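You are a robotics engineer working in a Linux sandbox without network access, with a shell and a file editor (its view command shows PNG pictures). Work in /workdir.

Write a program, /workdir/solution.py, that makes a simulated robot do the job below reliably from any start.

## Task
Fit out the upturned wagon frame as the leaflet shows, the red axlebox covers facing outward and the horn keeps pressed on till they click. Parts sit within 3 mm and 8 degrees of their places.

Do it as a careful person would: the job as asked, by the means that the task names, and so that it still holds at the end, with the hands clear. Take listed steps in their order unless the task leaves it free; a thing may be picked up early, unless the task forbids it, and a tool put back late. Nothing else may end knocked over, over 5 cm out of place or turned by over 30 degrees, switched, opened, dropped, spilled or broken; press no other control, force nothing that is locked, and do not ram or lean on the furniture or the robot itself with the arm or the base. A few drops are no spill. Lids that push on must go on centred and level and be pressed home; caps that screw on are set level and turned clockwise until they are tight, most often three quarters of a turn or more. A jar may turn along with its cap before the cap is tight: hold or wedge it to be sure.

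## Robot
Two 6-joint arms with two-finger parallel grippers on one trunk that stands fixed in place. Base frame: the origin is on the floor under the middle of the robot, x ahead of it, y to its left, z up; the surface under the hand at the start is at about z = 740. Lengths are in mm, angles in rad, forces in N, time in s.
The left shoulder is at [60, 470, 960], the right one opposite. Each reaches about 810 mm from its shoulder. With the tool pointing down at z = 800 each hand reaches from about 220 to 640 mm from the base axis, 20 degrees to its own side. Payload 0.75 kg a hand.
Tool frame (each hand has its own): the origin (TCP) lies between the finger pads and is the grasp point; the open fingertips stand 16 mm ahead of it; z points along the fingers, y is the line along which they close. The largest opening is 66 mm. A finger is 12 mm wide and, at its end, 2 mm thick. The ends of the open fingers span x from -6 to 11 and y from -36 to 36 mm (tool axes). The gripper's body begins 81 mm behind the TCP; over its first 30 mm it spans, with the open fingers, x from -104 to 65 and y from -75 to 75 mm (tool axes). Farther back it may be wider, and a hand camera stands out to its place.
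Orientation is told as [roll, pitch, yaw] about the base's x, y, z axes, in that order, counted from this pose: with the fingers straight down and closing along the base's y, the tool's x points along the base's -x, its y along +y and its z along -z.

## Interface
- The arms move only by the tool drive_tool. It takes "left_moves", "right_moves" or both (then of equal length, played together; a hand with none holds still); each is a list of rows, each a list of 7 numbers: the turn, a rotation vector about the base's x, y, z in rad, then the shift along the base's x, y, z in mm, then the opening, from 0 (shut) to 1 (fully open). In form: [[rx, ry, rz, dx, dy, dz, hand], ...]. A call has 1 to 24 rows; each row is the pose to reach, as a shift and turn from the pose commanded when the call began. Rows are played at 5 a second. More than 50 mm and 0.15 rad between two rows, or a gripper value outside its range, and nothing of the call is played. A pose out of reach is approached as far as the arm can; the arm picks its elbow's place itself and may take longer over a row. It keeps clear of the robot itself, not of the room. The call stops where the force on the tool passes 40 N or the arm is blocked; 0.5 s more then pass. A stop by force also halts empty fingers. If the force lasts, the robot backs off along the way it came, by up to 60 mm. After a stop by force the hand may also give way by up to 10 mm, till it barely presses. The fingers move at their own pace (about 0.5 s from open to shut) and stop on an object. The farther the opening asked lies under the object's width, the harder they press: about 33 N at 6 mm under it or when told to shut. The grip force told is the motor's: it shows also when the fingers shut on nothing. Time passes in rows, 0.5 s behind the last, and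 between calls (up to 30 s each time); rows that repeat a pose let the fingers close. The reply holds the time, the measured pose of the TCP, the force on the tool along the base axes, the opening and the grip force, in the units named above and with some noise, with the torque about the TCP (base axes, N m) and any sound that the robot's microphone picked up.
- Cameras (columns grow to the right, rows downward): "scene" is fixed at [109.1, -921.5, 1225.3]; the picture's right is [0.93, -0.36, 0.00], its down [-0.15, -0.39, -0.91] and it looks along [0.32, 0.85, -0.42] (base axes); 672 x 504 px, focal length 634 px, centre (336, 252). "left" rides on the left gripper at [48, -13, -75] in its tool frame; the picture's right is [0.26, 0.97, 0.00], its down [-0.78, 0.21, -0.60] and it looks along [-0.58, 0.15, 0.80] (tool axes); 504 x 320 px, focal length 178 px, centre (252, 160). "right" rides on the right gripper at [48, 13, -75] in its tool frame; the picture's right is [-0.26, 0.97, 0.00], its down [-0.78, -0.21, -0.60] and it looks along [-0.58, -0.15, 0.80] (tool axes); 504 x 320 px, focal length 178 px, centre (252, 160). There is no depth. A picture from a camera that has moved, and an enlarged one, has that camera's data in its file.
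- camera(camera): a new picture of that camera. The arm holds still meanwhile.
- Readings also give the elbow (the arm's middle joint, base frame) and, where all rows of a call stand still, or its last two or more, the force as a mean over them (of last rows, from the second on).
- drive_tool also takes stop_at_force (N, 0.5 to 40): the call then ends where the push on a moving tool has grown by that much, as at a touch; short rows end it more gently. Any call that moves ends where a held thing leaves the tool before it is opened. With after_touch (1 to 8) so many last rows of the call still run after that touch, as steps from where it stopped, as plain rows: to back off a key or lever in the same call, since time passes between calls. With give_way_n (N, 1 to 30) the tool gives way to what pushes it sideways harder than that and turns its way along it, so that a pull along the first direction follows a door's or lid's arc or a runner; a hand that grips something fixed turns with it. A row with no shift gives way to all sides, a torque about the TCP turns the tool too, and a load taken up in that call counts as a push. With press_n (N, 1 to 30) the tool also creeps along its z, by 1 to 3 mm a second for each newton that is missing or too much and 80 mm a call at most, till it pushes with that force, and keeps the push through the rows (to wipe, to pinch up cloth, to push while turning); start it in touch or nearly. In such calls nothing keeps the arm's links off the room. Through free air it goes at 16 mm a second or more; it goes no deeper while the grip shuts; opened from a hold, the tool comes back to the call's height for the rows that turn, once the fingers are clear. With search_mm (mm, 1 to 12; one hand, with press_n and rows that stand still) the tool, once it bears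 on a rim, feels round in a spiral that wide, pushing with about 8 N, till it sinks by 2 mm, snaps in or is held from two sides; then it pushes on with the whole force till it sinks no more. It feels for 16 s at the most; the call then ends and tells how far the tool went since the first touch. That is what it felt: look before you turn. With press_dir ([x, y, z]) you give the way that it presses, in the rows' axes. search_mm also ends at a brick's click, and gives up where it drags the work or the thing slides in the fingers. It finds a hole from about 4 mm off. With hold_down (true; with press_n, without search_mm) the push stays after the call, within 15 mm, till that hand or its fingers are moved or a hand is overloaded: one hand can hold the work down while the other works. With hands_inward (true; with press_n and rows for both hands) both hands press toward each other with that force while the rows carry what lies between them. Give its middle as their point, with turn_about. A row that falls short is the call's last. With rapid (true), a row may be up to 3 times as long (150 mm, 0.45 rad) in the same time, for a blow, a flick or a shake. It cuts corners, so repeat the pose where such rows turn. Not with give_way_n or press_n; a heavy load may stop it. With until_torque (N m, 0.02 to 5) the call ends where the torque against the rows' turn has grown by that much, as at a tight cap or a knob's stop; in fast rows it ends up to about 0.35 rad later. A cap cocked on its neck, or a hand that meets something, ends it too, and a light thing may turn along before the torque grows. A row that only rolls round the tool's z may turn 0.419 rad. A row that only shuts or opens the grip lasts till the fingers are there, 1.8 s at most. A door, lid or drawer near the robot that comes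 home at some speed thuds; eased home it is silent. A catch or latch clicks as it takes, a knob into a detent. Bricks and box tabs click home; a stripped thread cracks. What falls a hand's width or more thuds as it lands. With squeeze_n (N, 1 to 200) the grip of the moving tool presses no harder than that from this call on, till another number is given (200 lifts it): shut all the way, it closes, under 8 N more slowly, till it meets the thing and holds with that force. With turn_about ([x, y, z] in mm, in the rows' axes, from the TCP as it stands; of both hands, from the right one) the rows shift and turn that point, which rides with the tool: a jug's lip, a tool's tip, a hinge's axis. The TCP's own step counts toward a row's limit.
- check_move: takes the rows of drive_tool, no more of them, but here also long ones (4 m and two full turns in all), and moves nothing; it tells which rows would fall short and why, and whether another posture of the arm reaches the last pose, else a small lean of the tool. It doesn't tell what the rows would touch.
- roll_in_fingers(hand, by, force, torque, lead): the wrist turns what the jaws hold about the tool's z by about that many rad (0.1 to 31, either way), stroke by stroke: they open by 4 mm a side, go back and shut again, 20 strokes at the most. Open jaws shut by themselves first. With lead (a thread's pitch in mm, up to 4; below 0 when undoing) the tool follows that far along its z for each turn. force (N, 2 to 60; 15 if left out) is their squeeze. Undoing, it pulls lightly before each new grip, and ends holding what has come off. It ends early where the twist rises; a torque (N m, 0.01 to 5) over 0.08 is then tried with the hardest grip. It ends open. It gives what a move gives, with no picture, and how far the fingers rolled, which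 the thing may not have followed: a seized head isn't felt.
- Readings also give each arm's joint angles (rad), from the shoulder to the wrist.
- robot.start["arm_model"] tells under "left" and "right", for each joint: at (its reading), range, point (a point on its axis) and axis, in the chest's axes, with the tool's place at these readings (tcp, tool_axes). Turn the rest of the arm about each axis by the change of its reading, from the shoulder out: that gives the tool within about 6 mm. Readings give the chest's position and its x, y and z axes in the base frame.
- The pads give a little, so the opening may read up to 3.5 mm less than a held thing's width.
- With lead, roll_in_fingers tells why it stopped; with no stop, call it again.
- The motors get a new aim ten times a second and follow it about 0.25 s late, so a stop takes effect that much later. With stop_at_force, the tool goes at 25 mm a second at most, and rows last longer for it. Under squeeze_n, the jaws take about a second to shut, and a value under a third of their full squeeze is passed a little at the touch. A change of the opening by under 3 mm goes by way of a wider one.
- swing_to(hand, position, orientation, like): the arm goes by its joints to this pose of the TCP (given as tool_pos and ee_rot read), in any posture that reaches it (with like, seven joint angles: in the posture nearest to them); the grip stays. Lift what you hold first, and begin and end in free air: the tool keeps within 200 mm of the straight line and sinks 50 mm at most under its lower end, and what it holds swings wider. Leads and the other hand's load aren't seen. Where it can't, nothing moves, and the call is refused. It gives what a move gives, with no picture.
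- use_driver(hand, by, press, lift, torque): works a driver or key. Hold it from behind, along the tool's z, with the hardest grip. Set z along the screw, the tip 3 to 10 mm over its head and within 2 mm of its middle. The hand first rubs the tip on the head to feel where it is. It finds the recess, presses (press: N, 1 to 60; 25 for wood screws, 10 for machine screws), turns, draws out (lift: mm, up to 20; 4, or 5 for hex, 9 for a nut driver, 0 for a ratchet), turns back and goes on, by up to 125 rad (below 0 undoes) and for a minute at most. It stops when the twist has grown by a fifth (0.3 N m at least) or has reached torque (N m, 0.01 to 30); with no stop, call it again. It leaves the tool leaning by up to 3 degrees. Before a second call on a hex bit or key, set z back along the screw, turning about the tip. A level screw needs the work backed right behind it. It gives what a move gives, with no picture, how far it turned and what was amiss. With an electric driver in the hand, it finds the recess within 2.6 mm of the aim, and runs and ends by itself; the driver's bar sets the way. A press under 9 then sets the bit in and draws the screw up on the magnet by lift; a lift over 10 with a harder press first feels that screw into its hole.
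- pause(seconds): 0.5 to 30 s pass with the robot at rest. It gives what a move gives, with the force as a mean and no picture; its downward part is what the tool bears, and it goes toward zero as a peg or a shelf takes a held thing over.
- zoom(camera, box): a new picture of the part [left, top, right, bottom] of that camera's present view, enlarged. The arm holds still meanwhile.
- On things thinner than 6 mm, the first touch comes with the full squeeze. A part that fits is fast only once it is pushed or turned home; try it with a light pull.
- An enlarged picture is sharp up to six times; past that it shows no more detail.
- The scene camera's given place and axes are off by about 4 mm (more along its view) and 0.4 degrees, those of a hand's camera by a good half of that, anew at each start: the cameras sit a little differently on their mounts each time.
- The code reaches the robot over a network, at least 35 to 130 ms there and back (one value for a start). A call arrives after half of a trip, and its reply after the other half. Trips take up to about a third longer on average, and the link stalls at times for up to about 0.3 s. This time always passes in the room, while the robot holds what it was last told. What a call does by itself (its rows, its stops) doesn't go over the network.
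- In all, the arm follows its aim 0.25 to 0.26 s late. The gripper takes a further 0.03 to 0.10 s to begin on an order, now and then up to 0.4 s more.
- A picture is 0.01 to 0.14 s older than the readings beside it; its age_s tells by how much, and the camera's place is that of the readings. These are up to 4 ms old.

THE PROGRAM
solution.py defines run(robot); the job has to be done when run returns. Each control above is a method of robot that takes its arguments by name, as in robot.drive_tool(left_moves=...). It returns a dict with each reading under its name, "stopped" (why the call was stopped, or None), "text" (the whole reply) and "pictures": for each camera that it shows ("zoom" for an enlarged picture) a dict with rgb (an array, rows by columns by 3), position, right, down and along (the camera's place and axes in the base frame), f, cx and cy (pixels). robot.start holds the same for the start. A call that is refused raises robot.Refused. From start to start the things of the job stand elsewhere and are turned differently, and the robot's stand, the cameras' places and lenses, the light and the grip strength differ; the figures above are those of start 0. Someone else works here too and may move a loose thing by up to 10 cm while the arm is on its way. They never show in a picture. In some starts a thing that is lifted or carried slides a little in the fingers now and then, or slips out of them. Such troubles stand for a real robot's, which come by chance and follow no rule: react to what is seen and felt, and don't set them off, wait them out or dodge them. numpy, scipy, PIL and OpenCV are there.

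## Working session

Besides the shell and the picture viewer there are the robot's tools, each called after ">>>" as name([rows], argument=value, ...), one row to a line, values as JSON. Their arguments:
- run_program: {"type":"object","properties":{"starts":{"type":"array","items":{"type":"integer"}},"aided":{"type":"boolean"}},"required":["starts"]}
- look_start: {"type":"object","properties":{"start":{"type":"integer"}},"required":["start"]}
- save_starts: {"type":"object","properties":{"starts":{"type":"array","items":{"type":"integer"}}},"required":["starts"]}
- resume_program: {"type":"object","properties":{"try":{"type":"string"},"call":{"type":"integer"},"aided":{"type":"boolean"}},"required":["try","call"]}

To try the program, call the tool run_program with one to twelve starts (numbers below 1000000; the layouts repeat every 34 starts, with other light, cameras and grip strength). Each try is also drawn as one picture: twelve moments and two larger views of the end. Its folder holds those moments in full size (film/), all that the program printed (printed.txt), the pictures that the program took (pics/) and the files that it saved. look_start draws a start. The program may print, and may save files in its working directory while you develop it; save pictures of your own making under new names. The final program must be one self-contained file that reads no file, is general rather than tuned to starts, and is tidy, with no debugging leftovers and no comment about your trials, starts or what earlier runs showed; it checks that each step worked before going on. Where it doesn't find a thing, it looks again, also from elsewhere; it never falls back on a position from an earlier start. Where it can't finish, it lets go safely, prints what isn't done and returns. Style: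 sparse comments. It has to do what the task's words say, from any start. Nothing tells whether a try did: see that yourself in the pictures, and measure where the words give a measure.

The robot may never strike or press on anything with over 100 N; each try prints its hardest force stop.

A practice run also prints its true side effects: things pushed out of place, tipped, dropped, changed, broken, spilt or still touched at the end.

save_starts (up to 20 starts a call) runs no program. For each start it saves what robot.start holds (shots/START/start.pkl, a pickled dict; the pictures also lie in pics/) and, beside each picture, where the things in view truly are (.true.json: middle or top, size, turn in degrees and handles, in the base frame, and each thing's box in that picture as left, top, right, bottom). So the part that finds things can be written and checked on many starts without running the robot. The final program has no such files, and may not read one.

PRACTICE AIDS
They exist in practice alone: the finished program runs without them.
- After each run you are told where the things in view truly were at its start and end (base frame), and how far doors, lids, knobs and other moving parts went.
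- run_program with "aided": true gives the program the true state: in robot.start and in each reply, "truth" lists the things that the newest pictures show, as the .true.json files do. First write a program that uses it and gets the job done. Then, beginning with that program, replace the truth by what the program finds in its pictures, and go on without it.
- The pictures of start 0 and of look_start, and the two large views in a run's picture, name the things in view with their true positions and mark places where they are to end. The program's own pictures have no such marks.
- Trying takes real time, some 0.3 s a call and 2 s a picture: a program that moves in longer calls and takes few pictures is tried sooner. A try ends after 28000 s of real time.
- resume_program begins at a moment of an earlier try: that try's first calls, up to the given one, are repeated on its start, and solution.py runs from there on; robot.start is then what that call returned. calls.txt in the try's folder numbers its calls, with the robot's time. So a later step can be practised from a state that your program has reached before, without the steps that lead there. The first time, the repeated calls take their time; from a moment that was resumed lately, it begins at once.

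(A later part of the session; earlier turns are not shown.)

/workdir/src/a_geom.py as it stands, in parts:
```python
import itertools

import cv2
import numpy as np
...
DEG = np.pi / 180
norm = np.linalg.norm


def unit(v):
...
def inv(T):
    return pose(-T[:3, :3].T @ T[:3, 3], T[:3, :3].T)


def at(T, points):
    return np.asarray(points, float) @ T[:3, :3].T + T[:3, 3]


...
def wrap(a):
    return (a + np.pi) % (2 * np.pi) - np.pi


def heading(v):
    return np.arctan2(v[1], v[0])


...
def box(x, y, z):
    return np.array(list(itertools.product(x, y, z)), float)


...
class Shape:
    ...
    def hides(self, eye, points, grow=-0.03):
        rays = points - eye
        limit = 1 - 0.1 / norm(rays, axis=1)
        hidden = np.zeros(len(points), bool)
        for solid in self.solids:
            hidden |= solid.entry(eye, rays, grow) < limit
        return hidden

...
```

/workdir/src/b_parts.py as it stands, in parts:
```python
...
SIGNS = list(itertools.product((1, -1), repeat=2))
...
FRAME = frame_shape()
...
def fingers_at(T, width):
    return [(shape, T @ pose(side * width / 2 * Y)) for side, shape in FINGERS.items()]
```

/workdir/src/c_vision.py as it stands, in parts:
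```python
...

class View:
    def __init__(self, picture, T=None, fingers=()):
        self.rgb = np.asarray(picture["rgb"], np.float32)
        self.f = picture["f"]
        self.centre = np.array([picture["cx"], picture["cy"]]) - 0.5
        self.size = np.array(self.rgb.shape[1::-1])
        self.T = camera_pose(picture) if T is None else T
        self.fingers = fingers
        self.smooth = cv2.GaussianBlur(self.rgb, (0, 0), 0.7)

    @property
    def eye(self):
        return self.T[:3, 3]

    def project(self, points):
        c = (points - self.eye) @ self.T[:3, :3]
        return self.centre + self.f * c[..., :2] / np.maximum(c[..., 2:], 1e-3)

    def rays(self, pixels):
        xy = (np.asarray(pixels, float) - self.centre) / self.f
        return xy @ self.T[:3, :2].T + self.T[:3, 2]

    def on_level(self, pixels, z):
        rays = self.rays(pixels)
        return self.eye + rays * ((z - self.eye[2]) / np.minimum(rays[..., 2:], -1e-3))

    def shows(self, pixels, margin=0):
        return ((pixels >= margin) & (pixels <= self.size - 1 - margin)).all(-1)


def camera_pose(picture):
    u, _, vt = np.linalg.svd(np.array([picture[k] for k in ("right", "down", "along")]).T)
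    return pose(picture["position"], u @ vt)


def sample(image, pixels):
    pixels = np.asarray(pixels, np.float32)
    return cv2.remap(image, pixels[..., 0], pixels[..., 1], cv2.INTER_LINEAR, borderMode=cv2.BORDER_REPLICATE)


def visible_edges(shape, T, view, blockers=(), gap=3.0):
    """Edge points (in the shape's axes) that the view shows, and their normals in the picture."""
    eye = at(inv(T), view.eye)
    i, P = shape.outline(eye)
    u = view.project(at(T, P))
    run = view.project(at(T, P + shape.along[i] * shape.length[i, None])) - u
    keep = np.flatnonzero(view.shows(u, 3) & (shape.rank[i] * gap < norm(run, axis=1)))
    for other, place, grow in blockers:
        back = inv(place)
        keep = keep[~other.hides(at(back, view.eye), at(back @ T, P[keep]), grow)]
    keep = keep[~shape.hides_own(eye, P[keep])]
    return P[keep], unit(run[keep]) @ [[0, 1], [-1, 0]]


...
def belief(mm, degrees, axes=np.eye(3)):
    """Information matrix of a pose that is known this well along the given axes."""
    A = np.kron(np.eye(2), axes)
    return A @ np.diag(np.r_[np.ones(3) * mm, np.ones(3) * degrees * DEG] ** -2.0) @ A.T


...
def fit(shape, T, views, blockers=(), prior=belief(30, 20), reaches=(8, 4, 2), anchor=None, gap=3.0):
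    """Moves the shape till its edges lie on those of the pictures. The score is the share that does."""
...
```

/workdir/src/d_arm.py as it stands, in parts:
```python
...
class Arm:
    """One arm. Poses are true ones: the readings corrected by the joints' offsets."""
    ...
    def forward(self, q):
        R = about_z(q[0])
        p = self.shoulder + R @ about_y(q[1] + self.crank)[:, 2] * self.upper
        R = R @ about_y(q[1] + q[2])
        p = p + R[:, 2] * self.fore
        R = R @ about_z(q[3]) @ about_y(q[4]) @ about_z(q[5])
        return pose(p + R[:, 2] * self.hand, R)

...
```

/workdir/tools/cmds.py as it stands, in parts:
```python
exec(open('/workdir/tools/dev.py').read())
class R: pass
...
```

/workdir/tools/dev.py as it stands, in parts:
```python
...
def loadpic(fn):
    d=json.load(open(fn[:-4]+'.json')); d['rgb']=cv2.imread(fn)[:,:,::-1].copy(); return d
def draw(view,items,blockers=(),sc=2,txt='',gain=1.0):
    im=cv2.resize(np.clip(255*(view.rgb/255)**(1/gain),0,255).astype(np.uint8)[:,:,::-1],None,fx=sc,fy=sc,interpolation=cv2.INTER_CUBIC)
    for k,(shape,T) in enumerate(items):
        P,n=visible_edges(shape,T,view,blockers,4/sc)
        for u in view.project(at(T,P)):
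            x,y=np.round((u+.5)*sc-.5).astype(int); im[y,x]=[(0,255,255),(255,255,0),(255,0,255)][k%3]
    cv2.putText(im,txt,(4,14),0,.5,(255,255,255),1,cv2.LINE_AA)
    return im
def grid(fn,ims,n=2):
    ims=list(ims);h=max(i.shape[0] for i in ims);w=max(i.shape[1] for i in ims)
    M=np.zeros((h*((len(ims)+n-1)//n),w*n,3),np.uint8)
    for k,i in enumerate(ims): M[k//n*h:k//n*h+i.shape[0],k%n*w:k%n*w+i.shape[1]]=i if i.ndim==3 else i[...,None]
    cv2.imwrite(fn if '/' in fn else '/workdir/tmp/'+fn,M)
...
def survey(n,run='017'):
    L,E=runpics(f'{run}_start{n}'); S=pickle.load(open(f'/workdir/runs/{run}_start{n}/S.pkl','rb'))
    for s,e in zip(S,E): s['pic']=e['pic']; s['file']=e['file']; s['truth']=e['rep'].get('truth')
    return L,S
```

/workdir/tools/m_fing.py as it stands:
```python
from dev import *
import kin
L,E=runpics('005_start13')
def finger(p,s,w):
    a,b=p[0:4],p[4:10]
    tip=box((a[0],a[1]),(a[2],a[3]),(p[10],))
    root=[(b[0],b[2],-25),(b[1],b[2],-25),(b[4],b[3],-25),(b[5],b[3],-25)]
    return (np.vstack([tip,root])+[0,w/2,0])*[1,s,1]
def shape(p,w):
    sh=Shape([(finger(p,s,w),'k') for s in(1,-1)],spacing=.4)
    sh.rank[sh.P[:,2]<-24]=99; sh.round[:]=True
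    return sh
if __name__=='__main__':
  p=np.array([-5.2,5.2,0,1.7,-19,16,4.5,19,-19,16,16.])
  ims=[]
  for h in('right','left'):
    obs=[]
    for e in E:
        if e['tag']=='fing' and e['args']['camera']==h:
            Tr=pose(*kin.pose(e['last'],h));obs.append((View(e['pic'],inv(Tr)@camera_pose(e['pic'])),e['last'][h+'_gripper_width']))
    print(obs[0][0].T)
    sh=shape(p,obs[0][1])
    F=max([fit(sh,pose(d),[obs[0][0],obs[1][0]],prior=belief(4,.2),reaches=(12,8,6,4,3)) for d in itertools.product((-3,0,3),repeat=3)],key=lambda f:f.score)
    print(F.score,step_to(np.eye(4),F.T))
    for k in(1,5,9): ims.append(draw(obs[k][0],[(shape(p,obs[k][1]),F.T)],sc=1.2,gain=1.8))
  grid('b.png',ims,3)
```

View /workdir/tmp/a.png

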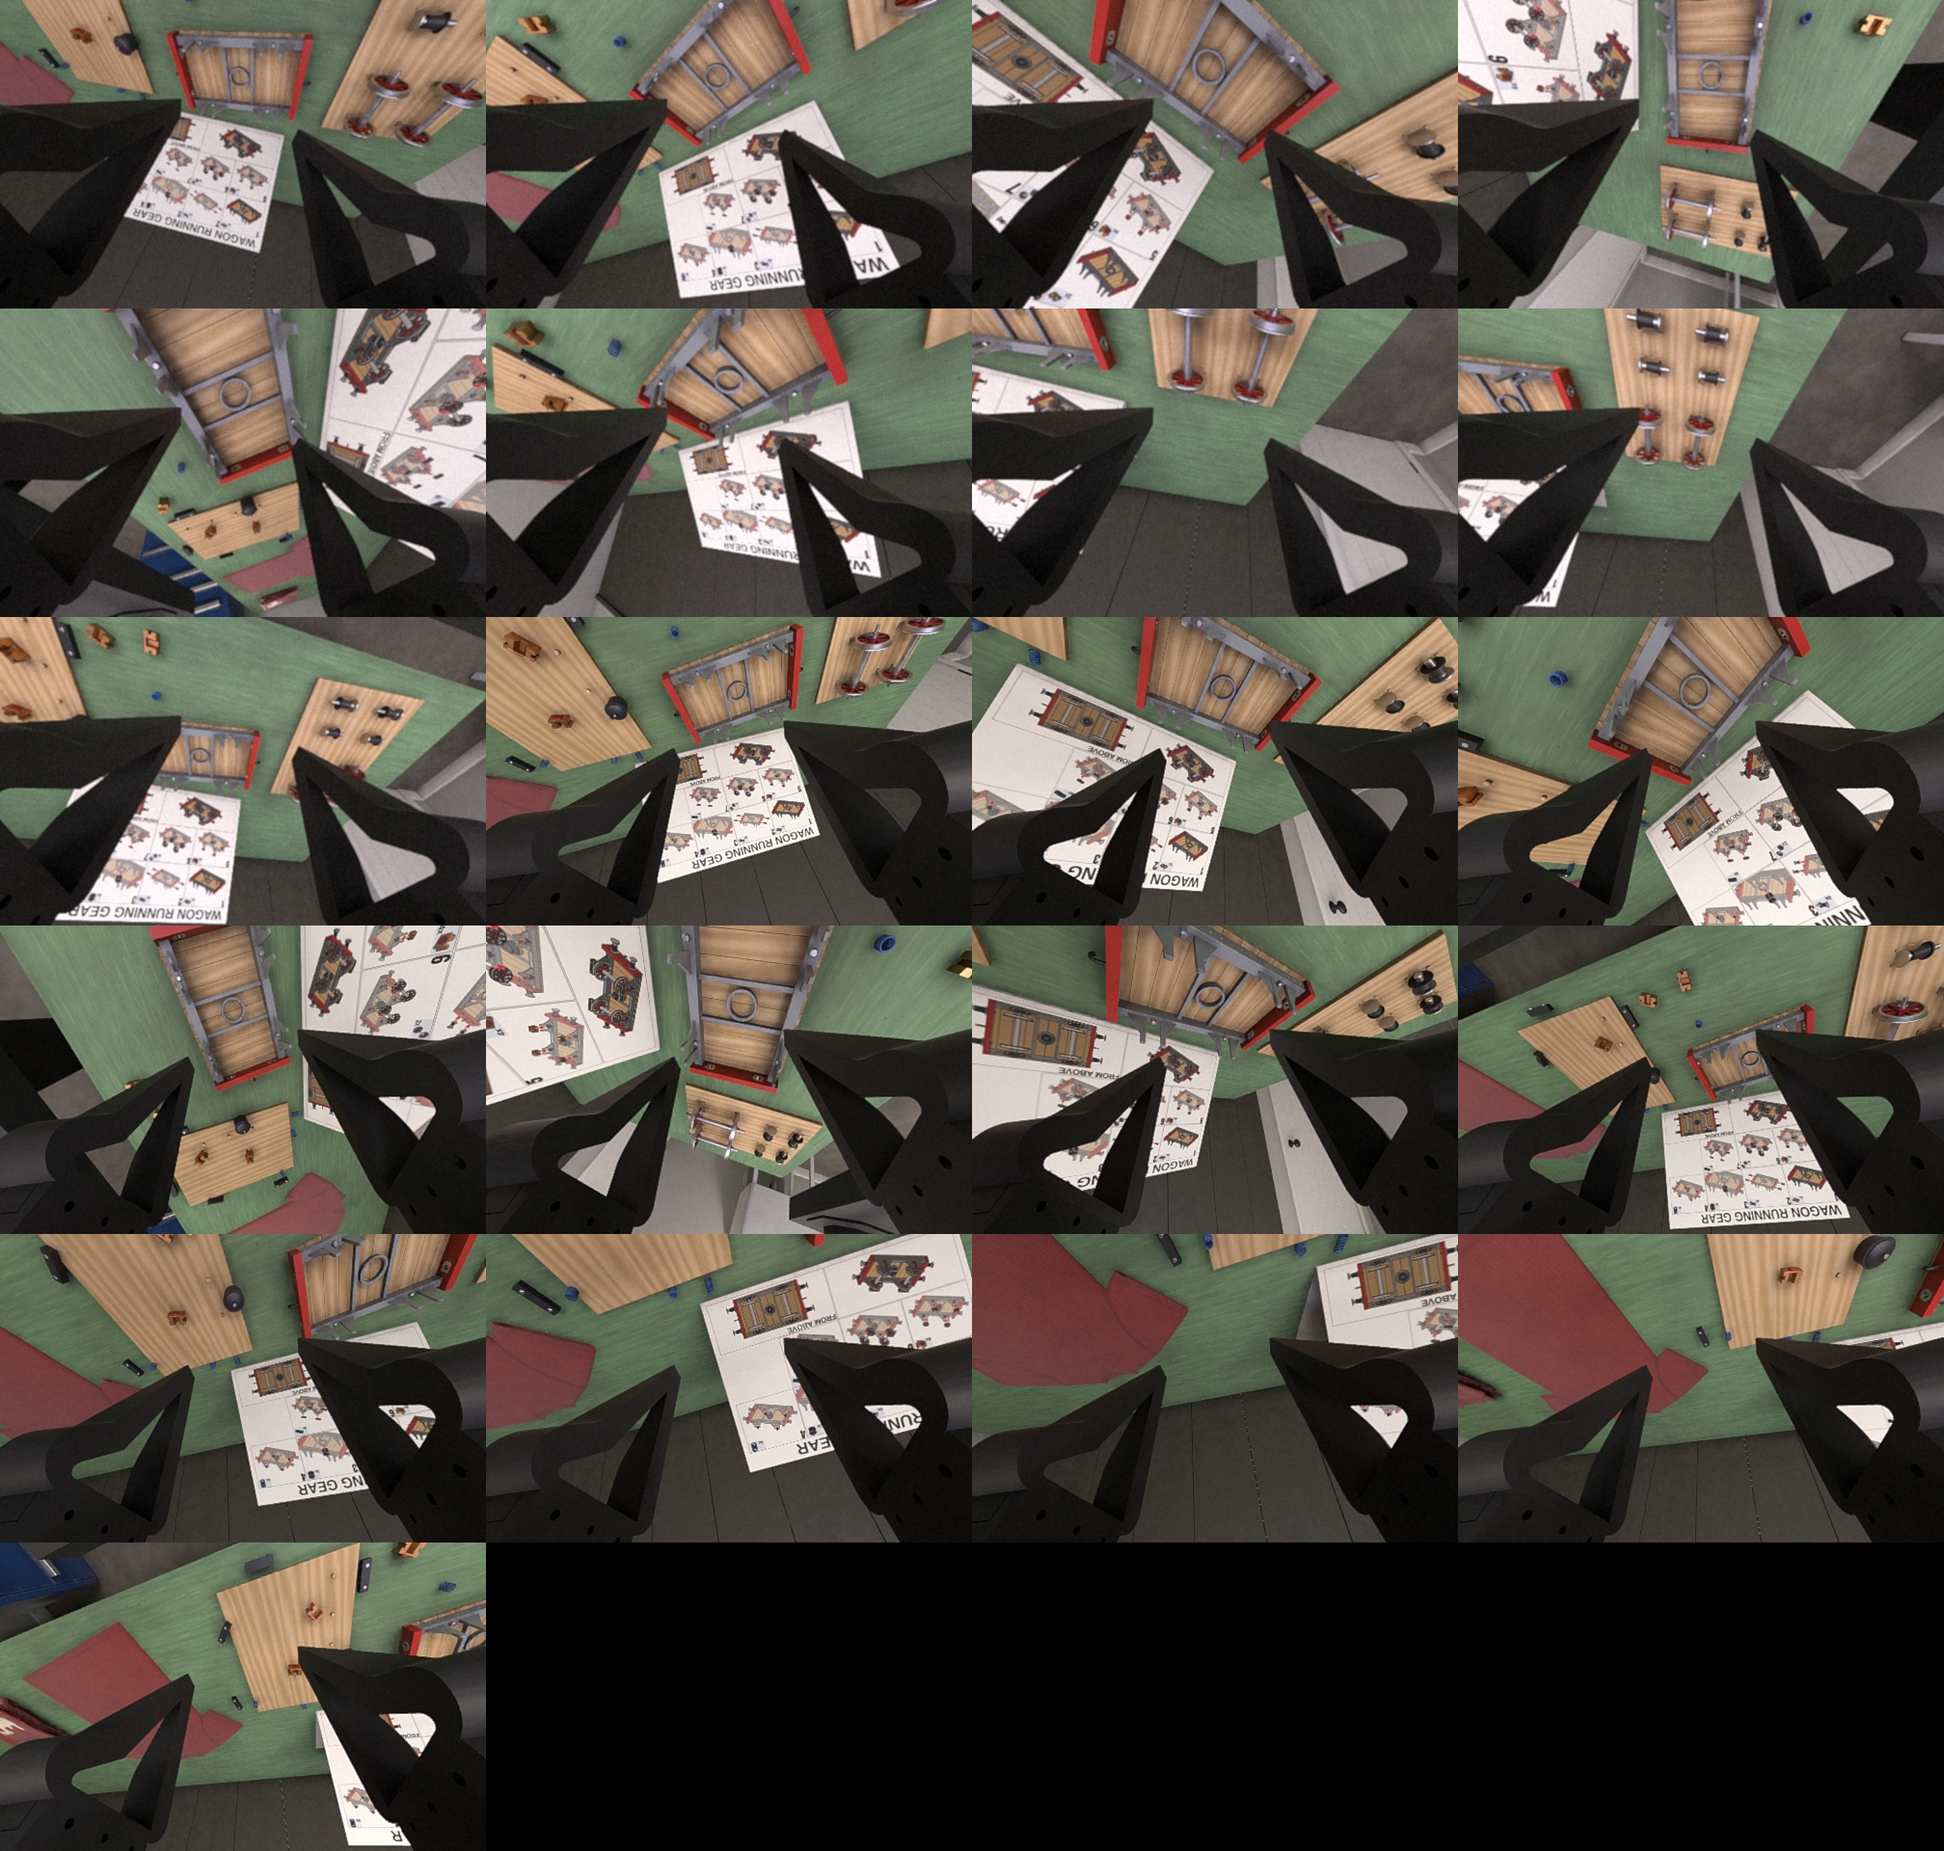

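```bash
cd /workdir && cat > tmp/t1.py <<'E'
exec(open('/workdir/tools/dev.py').read())
ims=[]
for n in [0,1,2,3,4,5,7,8,9,10,14,15]:
    L,S=survey(n)
    for s in S:
        if s['tag']=='first':
            im=np.ascontiguousarray(s['pic']['rgb'][:200,:,::-1]); cv2.putText(im,f"{n}{s['arm'][0]} f{s['pic']['f']:.0f}",(4,190),0,.6,(255,255,255),2); ims.append(cv2.resize(im,None,fx=.8,fy=.8,interpolation=cv2.INTER_AREA))
grid('a.png',ims,4)
E
python tmp/t1.py; cat tools/cal2.py tools/m4.py tools/m3.py
```

```text
from dev import *
import kin
O=pickle.load(open('../tmp/cal1.pkl','rb'))
for run in sorted({o['run'] for o in O}):
  L=pickle.load(open(f'../runs/{run}/log.pkl','rb'));c=np.array(L[0]['rep']['truth'][0]['centre'])
  for h in('right','left'):
    D=[o for o in O if o['run']==run and o['h']==h and o['score']>.58]
    for o in D:
        o['q']=kin.ik(h,o['Tr'][:3,3],o['Tr'][:3,:3]);o['M']=inv(o['Tr'])@o['C']
        prev=[l for l in L if l['n']<o['n'] and l['name']=='drive_tool'][-2]
        o['dir']=np.clip((o['q']-kin.ik(h,*kin.pose(prev['rep'],h)))/.03,-1,1)
    def res(x,mode):
        r=[]
        for o in D:
            q=o['q']+x[:6]*DEG
            if mode>=1: q=q+x[12:18]*DEG*o['dir']
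            if mode>=2: q=q+x[18:24]*DEG*(o['q']-np.mean([k['q'] for k in D],0))
            Cm=pose(*kin.fk(h,q))@moved(o['M'],np.r_[x[6:9],x[9:12]*DEG])
            E=o['Ct']@inv(Cm)
            r.append(np.r_[at(E,c)-c-x[24:27],rotvec(E[:3,:3])/DEG*4])
        return np.r_[np.ravel(r),x[6:9]/5,x[9:12],x[12:24]*.1,x[24:27]]
    for mode in(0,):
        s=least_squares(res,np.zeros(27),args=(mode,),loss='cauchy')
        r=s.fun[:6*len(D)].reshape(-1,6)/[1,1,1,4,4,4]
        print(run,h,len(D),'off',s.x[:6],'cam',s.x[6:12] if mode==0 else s.x[6+6*mode:12+6*mode],'shift',s.x[24:27],'res',np.median(abs(r),0)*1.48)
from m_fing import *
def mkall(par):
    g=type('o',(),par);S=[]
    for s in(1,-1):
        P=[(g.a0,0,16),(g.a1,0,16),(g.a0,g.t,16),(g.a2,g.t,16),(g.b0,g.yi,-25),(g.b1,g.yi,-25),(g.b0,g.yo,-25),(g.b2,g.yo,-25)]
        S.append(((np.array(P)+[0,33,0])*[1,s,1],'k'))
    return S
par=dict(a0=-5.2,a1=5.2,a2=5.,t=1.7,b0=-19,b1=16,b2=14.5,yi=4.5,yo=19)
keys=list(par);obs=[]
for j,(h,d) in enumerate((('right',(2.6,.4,.7)),('left',(3.1,-2,-5)))):
    for e in E:
        if e['tag']=='fing' and e['args']['camera']==h and e['name']=='zoom' and e['last'][h+'_gripper_width']>5:
            Tr=pose(*kin.pose(e['last'],h));obs.append((j,View(e['pic'],inv(Tr)@camera_pose(e['pic'])),e['last'][h+'_gripper_width']))
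    M=[o[1].T for o in obs if o[0]==j];Mm=moved(M[0],np.mean([step_to(M[0],m) for m in M],0));print(h,np.std([step_to(M[0],m) for m in M],0)*[1,1,1,57,57,57])
    for o in obs:
        if o[0]==j:o[1].T=Mm
x=np.r_[list(par.values()),2.6,.4,.7,0,0,0,3.1,-2,-5,0,0,0];x0=x.copy()
G=[e for e in E if e['tag']=='grip'][1::2]
sh=Shape(mkall(par));sh.rank[sh.P[:,2]<-24]=99;sh.round[:]=True
for j,e in enumerate(G):
    Tr=pose(*kin.pose(e['last'],'right'));v=View(e['pic'],inv(Tr)@camera_pose(e['pic']))
    F=max([fit(sh,pose(v.T[:3,:2]@d),[v],prior=belief(3,2),reaches=(16,12,8,6,4,3)) for d in itertools.product((-8,-4,0,4,8),repeat=2)],key=lambda f:f.score)
    if F.score>.4: v.T=inv(F.T)@v.T;obs.append((obs[-1][0]+1,v,66.));x=np.r_[x,np.zeros(6)];x0=np.r_[x0,np.zeros(6)]
EDG=[(0,1),(1,3),(2,3),(0,2),(0,4),(1,5),(2,6),(3,7)]
def verts(x,j,w,s):
    P=mkall(dict(zip(keys,x)))[s][0]+[0,(w/2-33)*(1-2*s),0];d=x[9+6*j:15+6*j]
    return at(pose(d[:3],rot(d[3:]*DEG)),P)
for reach in(8,6,4,3,2,2):
    M=[]
    for j,v,w in obs:
        for s in(0,1):
            U=v.project(verts(x,j,w,s));hull=ConvexHull(U);other=ConvexHull(v.project(verts(x,j,w,1-s)))
            for a,b in EDG:
                t=np.linspace(.03,.8 if b>3 else .97,int(norm(U[a]-U[b])/4)+2)[:,None];u=U[a]*(1-t)+U[b]*t
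                ok=v.shows(u,5)&((u@hull.equations[:,:2].T+hull.equations[:,2]).max(1)>-.01)&((u@other.equations[:,:2].T+other.equations[:,2]).max(1)>1)
                if ok.sum()<2:continue
                u=u[ok];n=np.tile(unit(U[a]-U[b])@[[0,1],[-1,0]],(len(u),1));off,wt=find_edges(v,u,n,reach);k=wt[:,0]>.4
                M.append((j,v,w,s,a,b,(u+n*off[:,:1])[k]))
    def res(x):
        r=[]
        for j,v,w,s,a,b,q in M:
            U=v.project(verts(x,j,w,s));r.append((q-U[a])@(unit(U[a]-U[b])@[[0,1],[-1,0]]))
        return np.r_[np.concatenate(r),(x-x0)[9:]*np.r_[np.tile([.1,.1,.1,4,4,4],2),np.full(len(x)-21,.3)]]
    o=least_squares(res,x,loss='soft_l1',f_scale=.5);x=o.x
print(dict(zip(keys,x[:9].round(2).tolist())),x[9:21],np.median(abs(o.fun)),len(obs))
from m_parts import *
D=[]
for k,(V,P,yaw) in enumerate((([e['v'] for e in E[13:16]],(509,-285,750),6),([e['v'] for e in E[16:19]],(340,40,740),-103))):
    for v in V:
        c=v.smooth;b=np.clip((c[...,2]-c[...,1]+8)/25,0,1);m=b>.5
        band=cv2.dilate(m.astype(np.uint8),np.ones((13,13)))>0
        y,x=np.nonzero(band);s=np.random.default_rng(0).permutation(len(x))[:2500];y,x=y[s],x[s]
        D.append((k,v,unit(v.rays(np.c_[x,y])),b[y,x],pose(np.array(P)+[-9.7,1.2,0]+[(.85,.1,.2),(-1.35,-1.1,-.3)][k],Rz(yaw))))
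mk=lambda p:Coil(p[0],p[1],[p[9],*p[2:5]],p[5:9])
def place(x,i): return shifted(D[i][4],x[10+3*D[i][0]:13+3*D[i][0]]+x[16+3*i:19+3*i])
def res(x,s):
    line=mk(x).line;r=[]
    for i,(k,v,rays,b,T) in enumerate(D):
        w=at(place(x,i),line)-v.eye;d=np.sqrt(np.maximum(((w**2).sum(1)-(rays@w.T)**2).min(1),0))-x[1]
        r.append(1/(1+np.exp(np.clip(d/s,-30,30)))-b)
    return np.r_[np.concatenate(r),x[16:]*5,(x[5]+x[8]-18)*20]
best=None
for ph in(0,.25,.5,.75):
    x=np.r_[5,.8,1+ph,5+ph,6+ph,.8,2.4,15.6,17.2,ph,np.zeros(24)]
    for s in(.25,.09): o=least_squares(res,x,args=(s,),diff_step=None,max_nfev=10);x=o.x
    print(o.cost,x[:16])
    if best is None or o.cost<best.cost:best=o
x=best.x
grid('a.png',[draw(D[i][1],[(mk(x),place(x,i))],sc=2)[max(0,int(u[1]*2)-200):int(u[1]*2)+200,int(u[0]*2)-150:int(u[0]*2)+150] for i in range(6) for u in [D[i][1].project(at(place(x,i),[0,0,9]))]],6)
```

View /workdir/tmp/a.png

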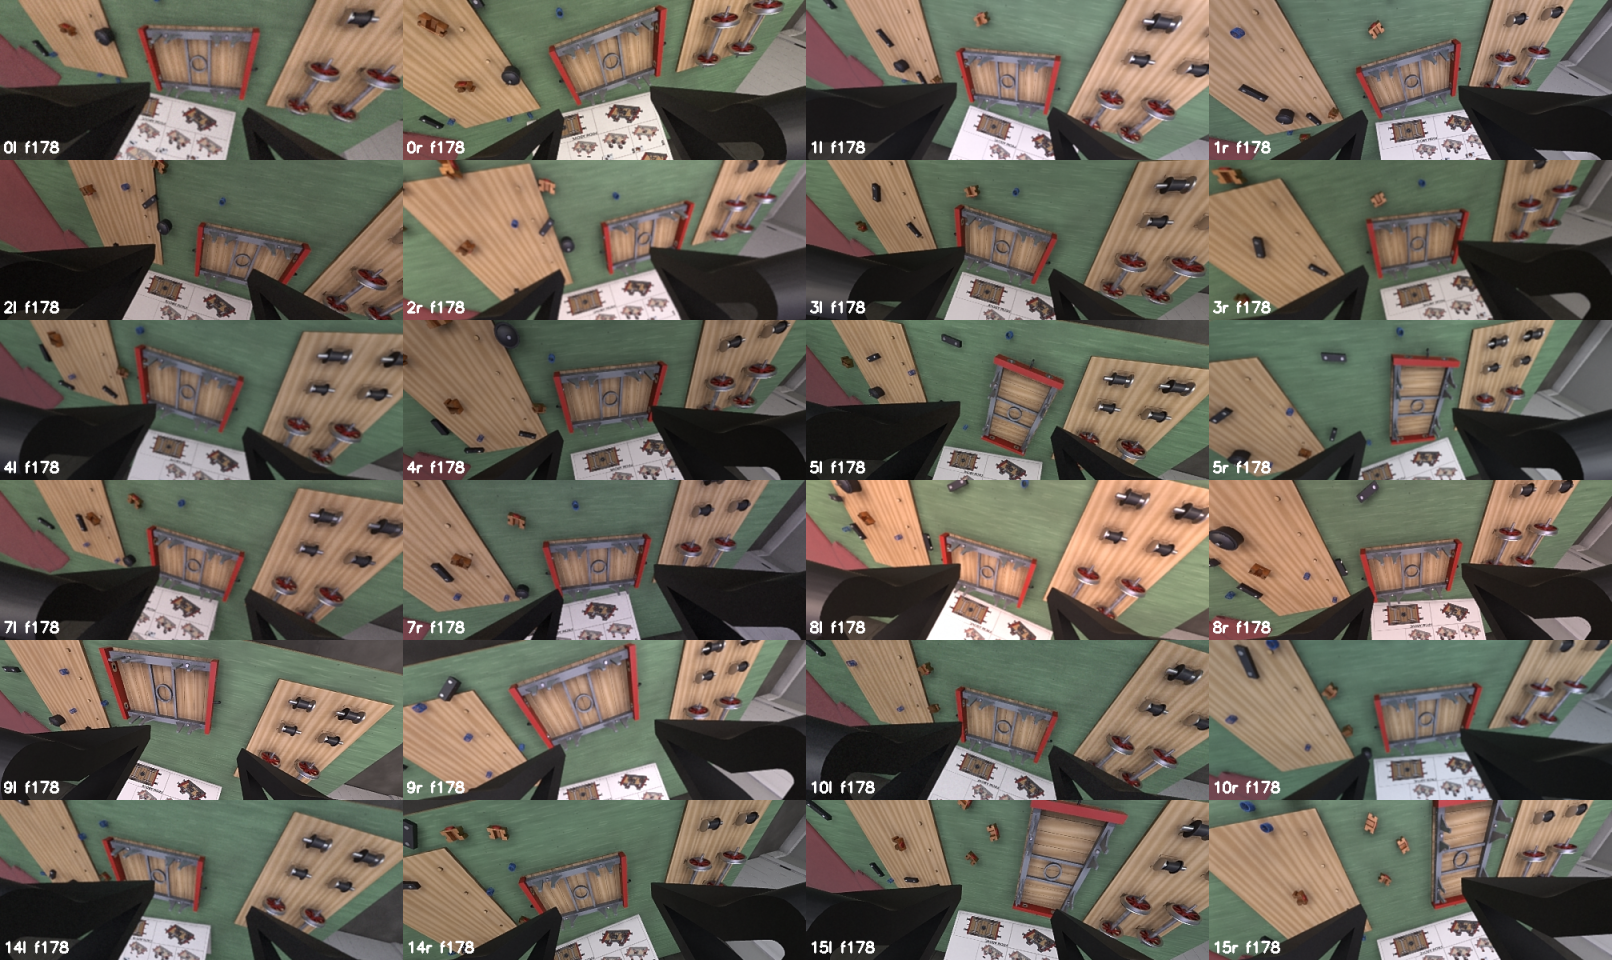

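```bash
cd /workdir && cat > tmp/t1.py <<'E'
exec(open('/workdir/tools/dev.py').read())
ims=[]
for n in [0,2,5,8,10,14]:
    L,S=survey(n)
    for arm in('left','right'):
        H=np.zeros((300,400,3));C=np.zeros((300,400));out=[]
        for s in S:
            if s['arm']!=arm or s['tag']=='fing':continue
            c=cv2.GaussianBlur(s['pic']['rgb'].astype(np.float32),(0,0),1).reshape(-1,3)+4
            a,b=np.log(c[:,0]/c[:,1]),np.log(c[:,2]/c[:,1])
            g=(a<-.03)&(b<-.08)&(c[:,1]>50);w=(a>.15)&(a<.5)&(b<-.15)&(c[:,1]>70)
            if s['tag'] in('first','wide') and len(out)<3: out.append('g(%.2f %.2f %3d) w(%.2f %.2f %3d) k%2d'%(np.median(a[g]),np.median(b[g]),np.median(c[g,1]),np.median(a[w]),np.median(b[w]),np.median(c[w,1]),np.percentile(c[:,1],3)-4))
            k=c.max(1)>45
            x=np.clip((a[k]+1)*133,0,399).astype(int);y=np.clip((1-b[k])*133,0,299).astype(int)
            np.add.at(H,(y,x),c[k]);np.add.at(C,(y,x),1)
        im=(H/np.maximum(C,1)[...,None]*np.clip(np.log1p(C)/5,0,1.6)[...,None]).clip(0,255).astype(np.uint8)[:,:,::-1].copy()
        im[133,::3]=255;im[::3,133]=255;cv2.putText(im,f'{n}{arm[0]}',(4,16),0,.6,(255,255,255),1);ims.append(im);print(n,arm[0],' | '.join(out))
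grid('a.png',ims,4)
E
python tmp/t1.py
```

```text
0 l g(-0.16 -0.20 114) w(0.22 -0.22 139) k11 | g(-0.17 -0.20 130) w(0.22 -0.21 144) k17 | g(-0.17 -0.21 138) w(0.21 -0.20 160) k20
0 r g(-0.16 -0.24 122) w(0.22 -0.27 146) k16 | g(-0.17 -0.25 119) w(0.22 -0.27 137) k15 | g(-0.17 -0.25 109) w(0.22 -0.27 132) k13
2 l g(-0.15 -0.20 100) w(0.24 -0.23 114) k 7 | g(-0.16 -0.20  92) w(0.24 -0.21 112) k 9 | g(-0.16 -0.20 104) w(0.23 -0.21 117) k 9
2 r g(-0.14 -0.19 130) w(0.24 -0.23 153) k15 | g(-0.15 -0.20 141) w(0.24 -0.23 152) k17 | g(-0.15 -0.22 128) w(0.24 -0.23 150) k13
5 l g(-0.21 -0.21 114) w(0.19 -0.24 135) k 9 | g(-0.21 -0.22 119) w(0.18 -0.23 145) k12 | g(-0.21 -0.22 121) w(0.18 -0.23 140) k13
5 r g(-0.22 -0.19 118) w(0.18 -0.22 132) k11 | g(-0.22 -0.19 117) w(0.17 -0.21 133) k15 | g(-0.22 -0.18 111) w(0.18 -0.21 131) k11
8 l g(-0.07 -0.23 148) w(0.30 -0.24 171) k21 | g(-0.09 -0.23 134) w(0.31 -0.23 153) k22 | g(-0.08 -0.23 136) w(0.30 -0.23 154) k22
8 r g(-0.10 -0.21 122) w(0.28 -0.24 144) k14 | g(-0.11 -0.21 120) w(0.27 -0.23 136) k14 | g(-0.11 -0.22 111) w(0.28 -0.24 131) k11
10 l g(-0.21 -0.17 113) w(0.18 -0.20 133) k11 | g(-0.22 -0.18 114) w(0.18 -0.19 133) k14 | g(-0.22 -0.17 118) w(0.17 -0.19 135) k14
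10 r g(-0.25 -0.14 117) w(0.16 -0.20 131) k12 | g(-0.26 -0.15 122) w(0.16 -0.20 124) k14 | g(-0.26 -0.15 110) w(0.16 -0.20 126) k11
14 l g(-0.21 -0.16 117) w(0.18 -0.19 140) k12 | g(-0.21 -0.17 116) w(0.18 -0.18 139) k14 | g(-0.22 -0.16 126) w(0.17 -0.18 144) k16
14 r g(-0.21 -0.19 113) w(0.19 -0.22 130) k12 | g(-0.22 -0.19 121) w(0.18 -0.21 134) k14 | g(-0.21 -0.19 110) w(0.19 -0.22 131) k12
```

View /workdir/tmp/a.png

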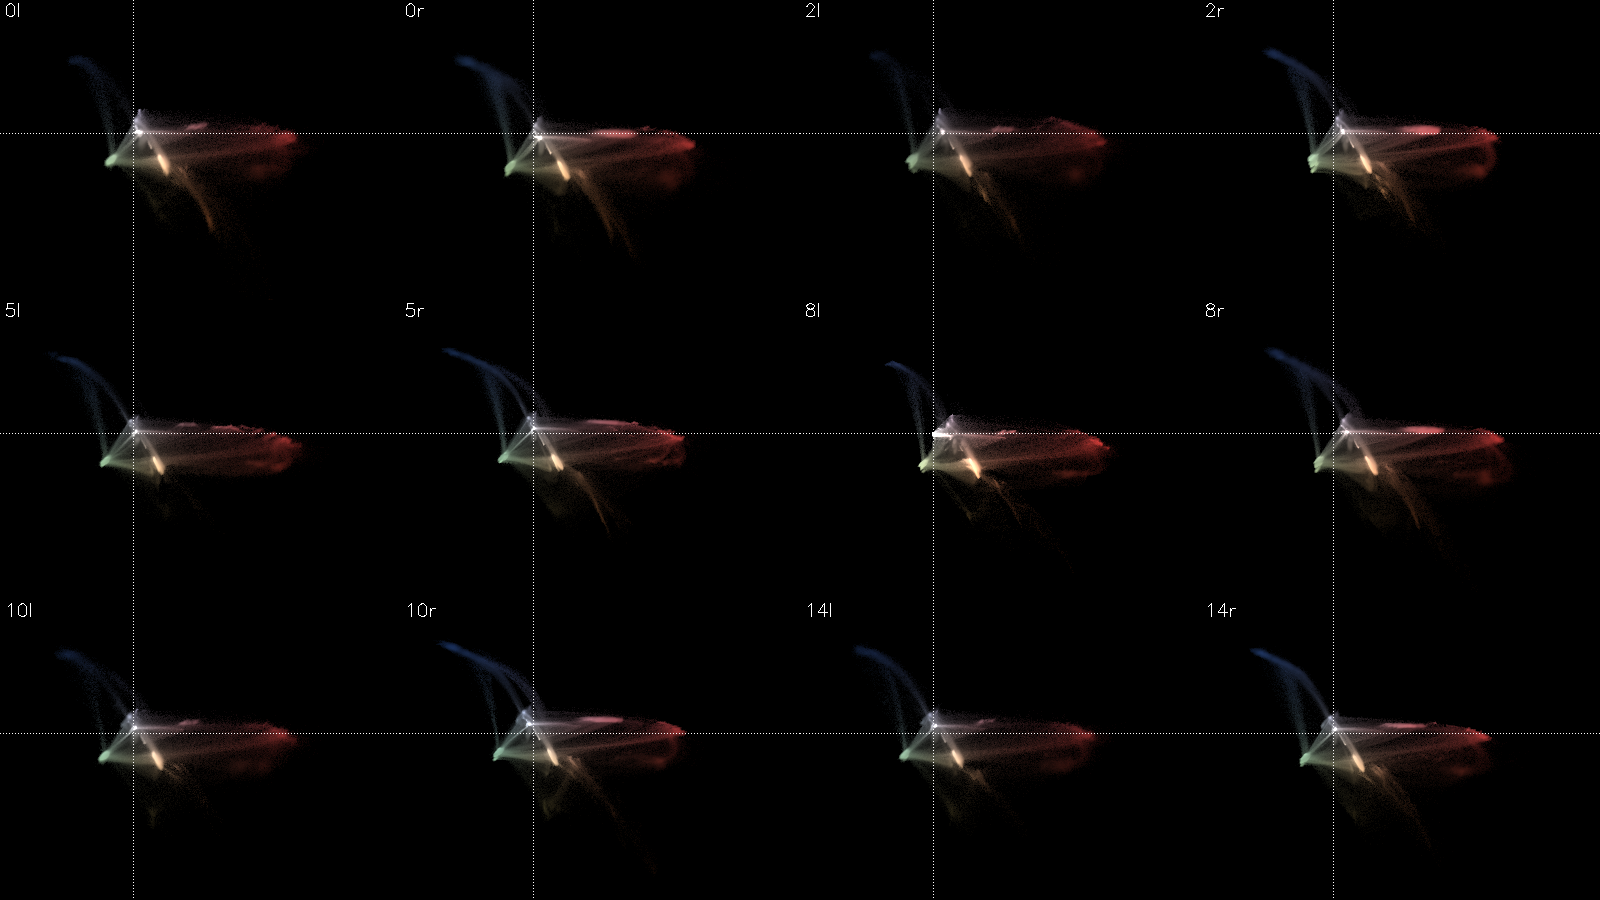

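```bash
cd /workdir && cat runs/017_start0/pics/009_zoom.json; python - <<'E'
s=open('src/c_vision.py').read()
old=s[s.index('class View:'):s.index('    @property\n    def eye')]
new='''def chroma(rgb):
    c = np.log(rgb + 4)
    return c[..., 0] - c[..., 1], c[..., 2] - c[..., 1]


def white_balance(rgb):
    """Gains that give the bench and the boards their usual hues."""
    rgb = cv2.GaussianBlur(np.asarray(rgb, np.float32), (0, 0), 1.0)
    a, b = chroma(rgb)
    bench = (a < 0) & (b < -0.07) & (rgb[..., 1] > 50)
    if bench.sum() < 2000:
        return np.ones(3)
    return np.exp([-0.19 - np.median(a[bench]), 0, -0.19 - np.median(b[bench])])


PAINTS = {
    "green": lambda a, b, v: (a < -0.07) & (b < -0.08) & (b > 1.4 * a - 0.15) & (v > 32),
    "wood": lambda a, b, v: (a > 0.07) & (b < -0.08) & (a - b < 0.7) & (abs(b + 1.15 * a) < 0.13) & (v > 45),
    "red": lambda a, b, v: (a > 0.42) & (a + 1.15 * b > 0.3),
    "bronze": lambda a, b, v: (a > 0) & (b < 0.1 * a - 0.42) & (a + 1.15 * b < 0.3) & (v > 14),
    "blue": lambda a, b, v: (b > 0.12) & (b - a > 0.33) & (v > 18),
    "grey": lambda a, b, v: (abs(a) < 0.13) & (b > -0.06) & (b < 0.27) & (v > 35),
    "white": lambda a, b, v: (abs(a) < 0.12) & (abs(b) < 0.1) & (v > 140),
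    "black": lambda a, b, v: (abs(a) < 0.2) & (b > -0.09) & (b - a < 0.3) & (v < 115) | (v < 30) & (abs(b - a) < 0.4),
}


class View:
    def __init__(self, picture, T=None, fingers=(), gains=1.0):
        self.rgb = np.asarray(picture["rgb"] * gains, np.float32)
        self.f = picture["f"]
        self.centre = np.array([picture["cx"], picture["cy"]]) - 0.5
        self.size = np.array(self.rgb.shape[1::-1])
        self.T = camera_pose(picture) if T is None else T
        self.fingers = fingers
        self.gaps = {}

    @cached_property
    def smooth(self):
        return cv2.GaussianBlur(self.rgb, (0, 0), 0.7)

    @cached_property
    def hues(self):
        rgb = cv2.GaussianBlur(self.rgb, (0, 0), 1.0)
        return *chroma(rgb), rgb[..., 1]

    @cached_property
    def free(self):
        return ~self.covered(self.fingers, 1.5)

    def covered(self, things, grow=0.0, step=4):
        """The pixels behind which these things lie."""
        pixels = np.stack(np.meshgrid(*(np.arange(step / 2, n + step / 2, step) for n in self.size)), -1)
        far = self.eye + 2000 * self.rays(pixels.reshape(-1, 2))
        mask = np.zeros(len(far), bool)
        for shape, T in things:
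            mask |= shape.hides(at(inv(T), self.eye), at(inv(T), far), grow)
        return np.kron(mask.reshape(pixels.shape[:2]), np.ones((step, step), bool))[:self.size[1], :self.size[0]]

    def mask(self, paints):
        return np.any([PAINTS[paint](*self.hues) for paint in paints.split()], 0) & self.free

    def gap(self, paints):
        """Each pixel's distance from these paints."""
        if paints not in self.gaps:
            self.gaps[paints] = cv2.distanceTransform(np.uint8(~self.mask(paints)), cv2.DIST_L2, 3)
        return self.gaps[paints]

'''
s=s.replace(old,new)
s=s.rstrip()+'''


def turns(vectors):
    """Poses for many rotation vectors at once."""
    poses = np.tile(np.eye(4), (len(vectors), 1, 1))
    poses[:, :3, :3] = Rotation.from_rotvec(vectors).as_matrix()
    return poses


def scatter(poses, mm, degrees):
    out = turns(RANDOM.normal(size=(len(poses), 3)) * degrees * DEG) @ poses
    out[:, :3, 3] = poses[:, :3, 3] + RANDOM.normal(size=(len(poses), 3)) * mm
    return out


def strewn(count, low, high, yaws=(-np.pi, np.pi)):
    poses = turns(RANDOM.uniform(*yaws, (count, 1)) * Z)
    poses[:, :3, 3] = RANDOM.uniform(low, high, (count, 3))
    return poses


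def search(cost, poses, mm, degrees, rounds=12, size=400):
    """Breeds the poses of least cost. Gives the best one and its cost."""
    for k in range(rounds):
        best = poses[np.argsort(cost(poses))[:max(size // (5 + 4 * k), 4)]]
        shrink = 0.78 ** k * RANDOM.uniform(0.3, 1.3, (size, 1))
        poses = np.concatenate([best, scatter(best[np.arange(size) % len(best)], shrink * mm, shrink * degrees)])
    costs = cost(poses)
    return poses[costs.argmin()], costs.min()


def paint_cost(views, marks, mm):
    """How far, on average and as a share of mm, points that should show certain paints are from them."""
    def cost(poses):
        total = np.zeros(len(poses))
        for paints, points in marks.items():
            W = np.einsum("hij,nj->hni", poses[:, :3, :3], points) + poses[:, None, :3, 3]
            miss, seen = np.full(W.shape[:2], 0.004), np.full(W.shape[:2], 0.01)
            for view in views:
                u = view.project(W)
                shown = view.shows(u) & (sample(np.float32(view.free), u) > 0.5)
                gap = sample(view.gap(paints), u) * ((W - view.eye) @ view.T[:3, 2]) / view.f
                miss += shown * np.sqrt(np.clip(gap / mm, 0, 1))
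                seen += shown
            total += (miss / seen).mean(1) / len(marks)
        return total
    return cost


def lattice(x, y, z):
    return box(np.atleast_1d(x), np.atleast_1d(y), np.atleast_1d(z))


def mirrored(*groups):
    return np.vstack([group * [s, t, 1] for group in groups for s, t in SIGNS])


FRAME_MARKS = {
    "red": mirrored(lattice((115, 123), (12, 45, 75), 34)),
    "wood": mirrored(lattice((40, 70, 98), (12, 38), 6), lattice(12, 36, 6)),
    "grey": mirrored(lattice((15, 50, 105), (62, 70), 22), lattice(27, (15, 40), 15)),
    "green": mirrored(lattice((30, 110), 112, 0), lattice(155, (20, 75), 0)),
}


def spot_frame(views, poses, loose=0.0):
    """The frame, by its paints and then by its edges. Loose is for a camera whose pose is not yet known well."""
    T, cost = search(paint_cost(views, FRAME_MARKS, 25), poses, (14, 14, 10 * loose), (3 * loose, 3 * loose, 8))
    prior = belief((20, 20, 0.5 + 20 * loose), (0.15 + 6 * loose, 0.15 + 6 * loose, 10))
    starts = [T, *scatter(np.array([T] * 3), 3 * np.array([1, 1, loose]), 2 * np.array([loose, loose, 1]))]
    return max((fit(FRAME, start, views, prior=prior, reaches=(8, 5, 3, 2)) for start in starts), key=lambda f: f.score)
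'''
s=s.replace("    for other, place, grow in blockers:\n","    for other, place, grow in [(*finger, 0.8) for finger in view.fingers] + list(blockers):\n")
open('src/c_vision.py','w').write(s)
s=open('src/a_geom.py').read()
s=s.replace("import itertools\n","import itertools\nfrom functools import cached_property\n").replace("norm = np.linalg.norm\n","norm = np.linalg.norm\nRANDOM = np.random.default_rng(0)\n")
open('src/a_geom.py','w').write(s)
E
cat >> tools/dev.py <<'E'
class Fake:
    def __init__(s,L,run):
        s.start=dict(L[0]['rep']); s.start['pictures']={c:loadpic(f'/workdir/runs/{run}/pics/000_{c}.png') for c in('left','right')}
def mkview(A,s):
    T=A.forward(s['q']+A.offsets); v=View(s['pic'],T@A.mount,fingers_at(T,s['width']),getattr(A,'gains',1.)); v.q=s['q']; return v
def things(L):
    out={}
    for l in L:
        tr=l['rep'].get('truth') or []
        for t in (tr['things'] if isinstance(tr,dict) else tr): out[(t['name'],tuple(t['centre']))]=t
    return list(out.values())
PAL=dict(green=(0,140,0),wood=(140,190,220),grey=(140,140,140),white=(255,255,255),black=(60,0,60),red=(0,0,255),bronze=(0,140,255),blue=(255,100,0))
def labels(v):
    im=np.zeros(v.rgb.shape,np.uint8)
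    for k,c in PAL.items(): im[v.mask(k)]=c
    im[~v.free]=25
    return im
E
cat > tmp/t1.py <<'E'
exec(open('/workdir/tools/dev.py').read())
ims=[]
for n in [0,1,2,3,4,5,7,8,9,10,14,15]:
    L,S=survey(n); R=Fake(L,f'017_start{n}'); tr=things(L)[0]
    for arm in('left','right'):
        A=Arm(R,arm); s=[s for s in S if s['arm']==arm][0]; A.gains=white_balance(s['pic']['rgb']); v=mkview(A,s)
        t=time.time(); F=spot_frame([v],strewn(8000,(300,-300,730),(750,300,750)),1.)
        print(n,arm,'%.2f %d %.2fs'%(F.score,F.count,time.time()-t),F.T[:3,3]-tr['centre']+34*Z,'%.1f'%(wrap(2*(heading(F.T[:,0])-tr['yaw']*DEG))/2/DEG))
        if n in(2,8,10,14): ims+= [draw(v,[(FRAME,F.T)],sc=1)[:220],labels(v)[:220]]
grid('a.png',ims,4)
E
python tmp/t1.py
```

```text
{"position": [395.6, 85.0, 1047.0], "right": [0.5317, 0.8457, -0.0464], "down": [0.6045, -0.3406, 0.7201], "along": [0.5931, -0.4109, -0.6924], "f": 444.4, "cx": 252.0, "cy": 185.0, "age_s": 0.051}0 left 0.80 723 0.39s [-20.93 -16.82   1.69] 1.2
0 right 0.85 720 0.37s [-19.87   8.15  -5.29] 2.6
1 left 0.82 621 0.36s [-8.87  3.07 -5.08] -0.6
1 right 0.85 624 0.35s [-9.94 -5.06 -2.16] -3.4
2 left 0.84 554 0.34s [10.84  1.54 11.79] -0.6
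2 right 0.72 573 0.35s [ 16.52  -6.84 -12.36] 0.2
3 left 0.84 599 0.37s [14.79 -7.72  4.46] 3.8
3 right 0.76 607 0.35s [8.44 6.43 4.46] 3.3
4 left 0.77 646 0.37s [ -6.89 -13.13  -0.79] -4.4
4 right 0.82 662 0.39s [-1.3  28.21 12.44] -2.4
5 left 0.82 682 0.38s [13.74  0.87  5.95] 0.3
5 right 0.80 699 0.38s [  8.82 -19.47  -4.86] -3.5
7 left 0.78 583 0.38s [ 2.31  4.87 -8.56] -2.5
7 right 0.79 624 0.38s [-12.62   1.95   0.79] -5.1
8 left 0.80 559 0.37s [ 13.31 -23.43  15.44] -2.6
8 right 0.83 600 0.40s [ 0.85 18.21  3.96] -2.7
9 left 0.85 843 0.39s [ 11.39 -28.19   8.75] -2.2
9 right 0.85 772 0.40s [ 5.93 13.95  5.27] 2.3
10 left 0.83 616 0.39s [  3.25 -15.79   2.72] -0.7
10 right 0.75 614 0.39s [-14.78  21.93   7.06] -0.7
14 left 0.75 604 0.38s [ -6.88 -20.97   3.75] -1.4
14 right 0.86 599 0.39s [-4.7  21.9   2.31] 3.0
15 left 0.88 740 0.40s [-11.21  -6.92  -1.73] 1.0
15 right 0.81 577 0.38s [10.98  8.89 10.42] 0.4
```

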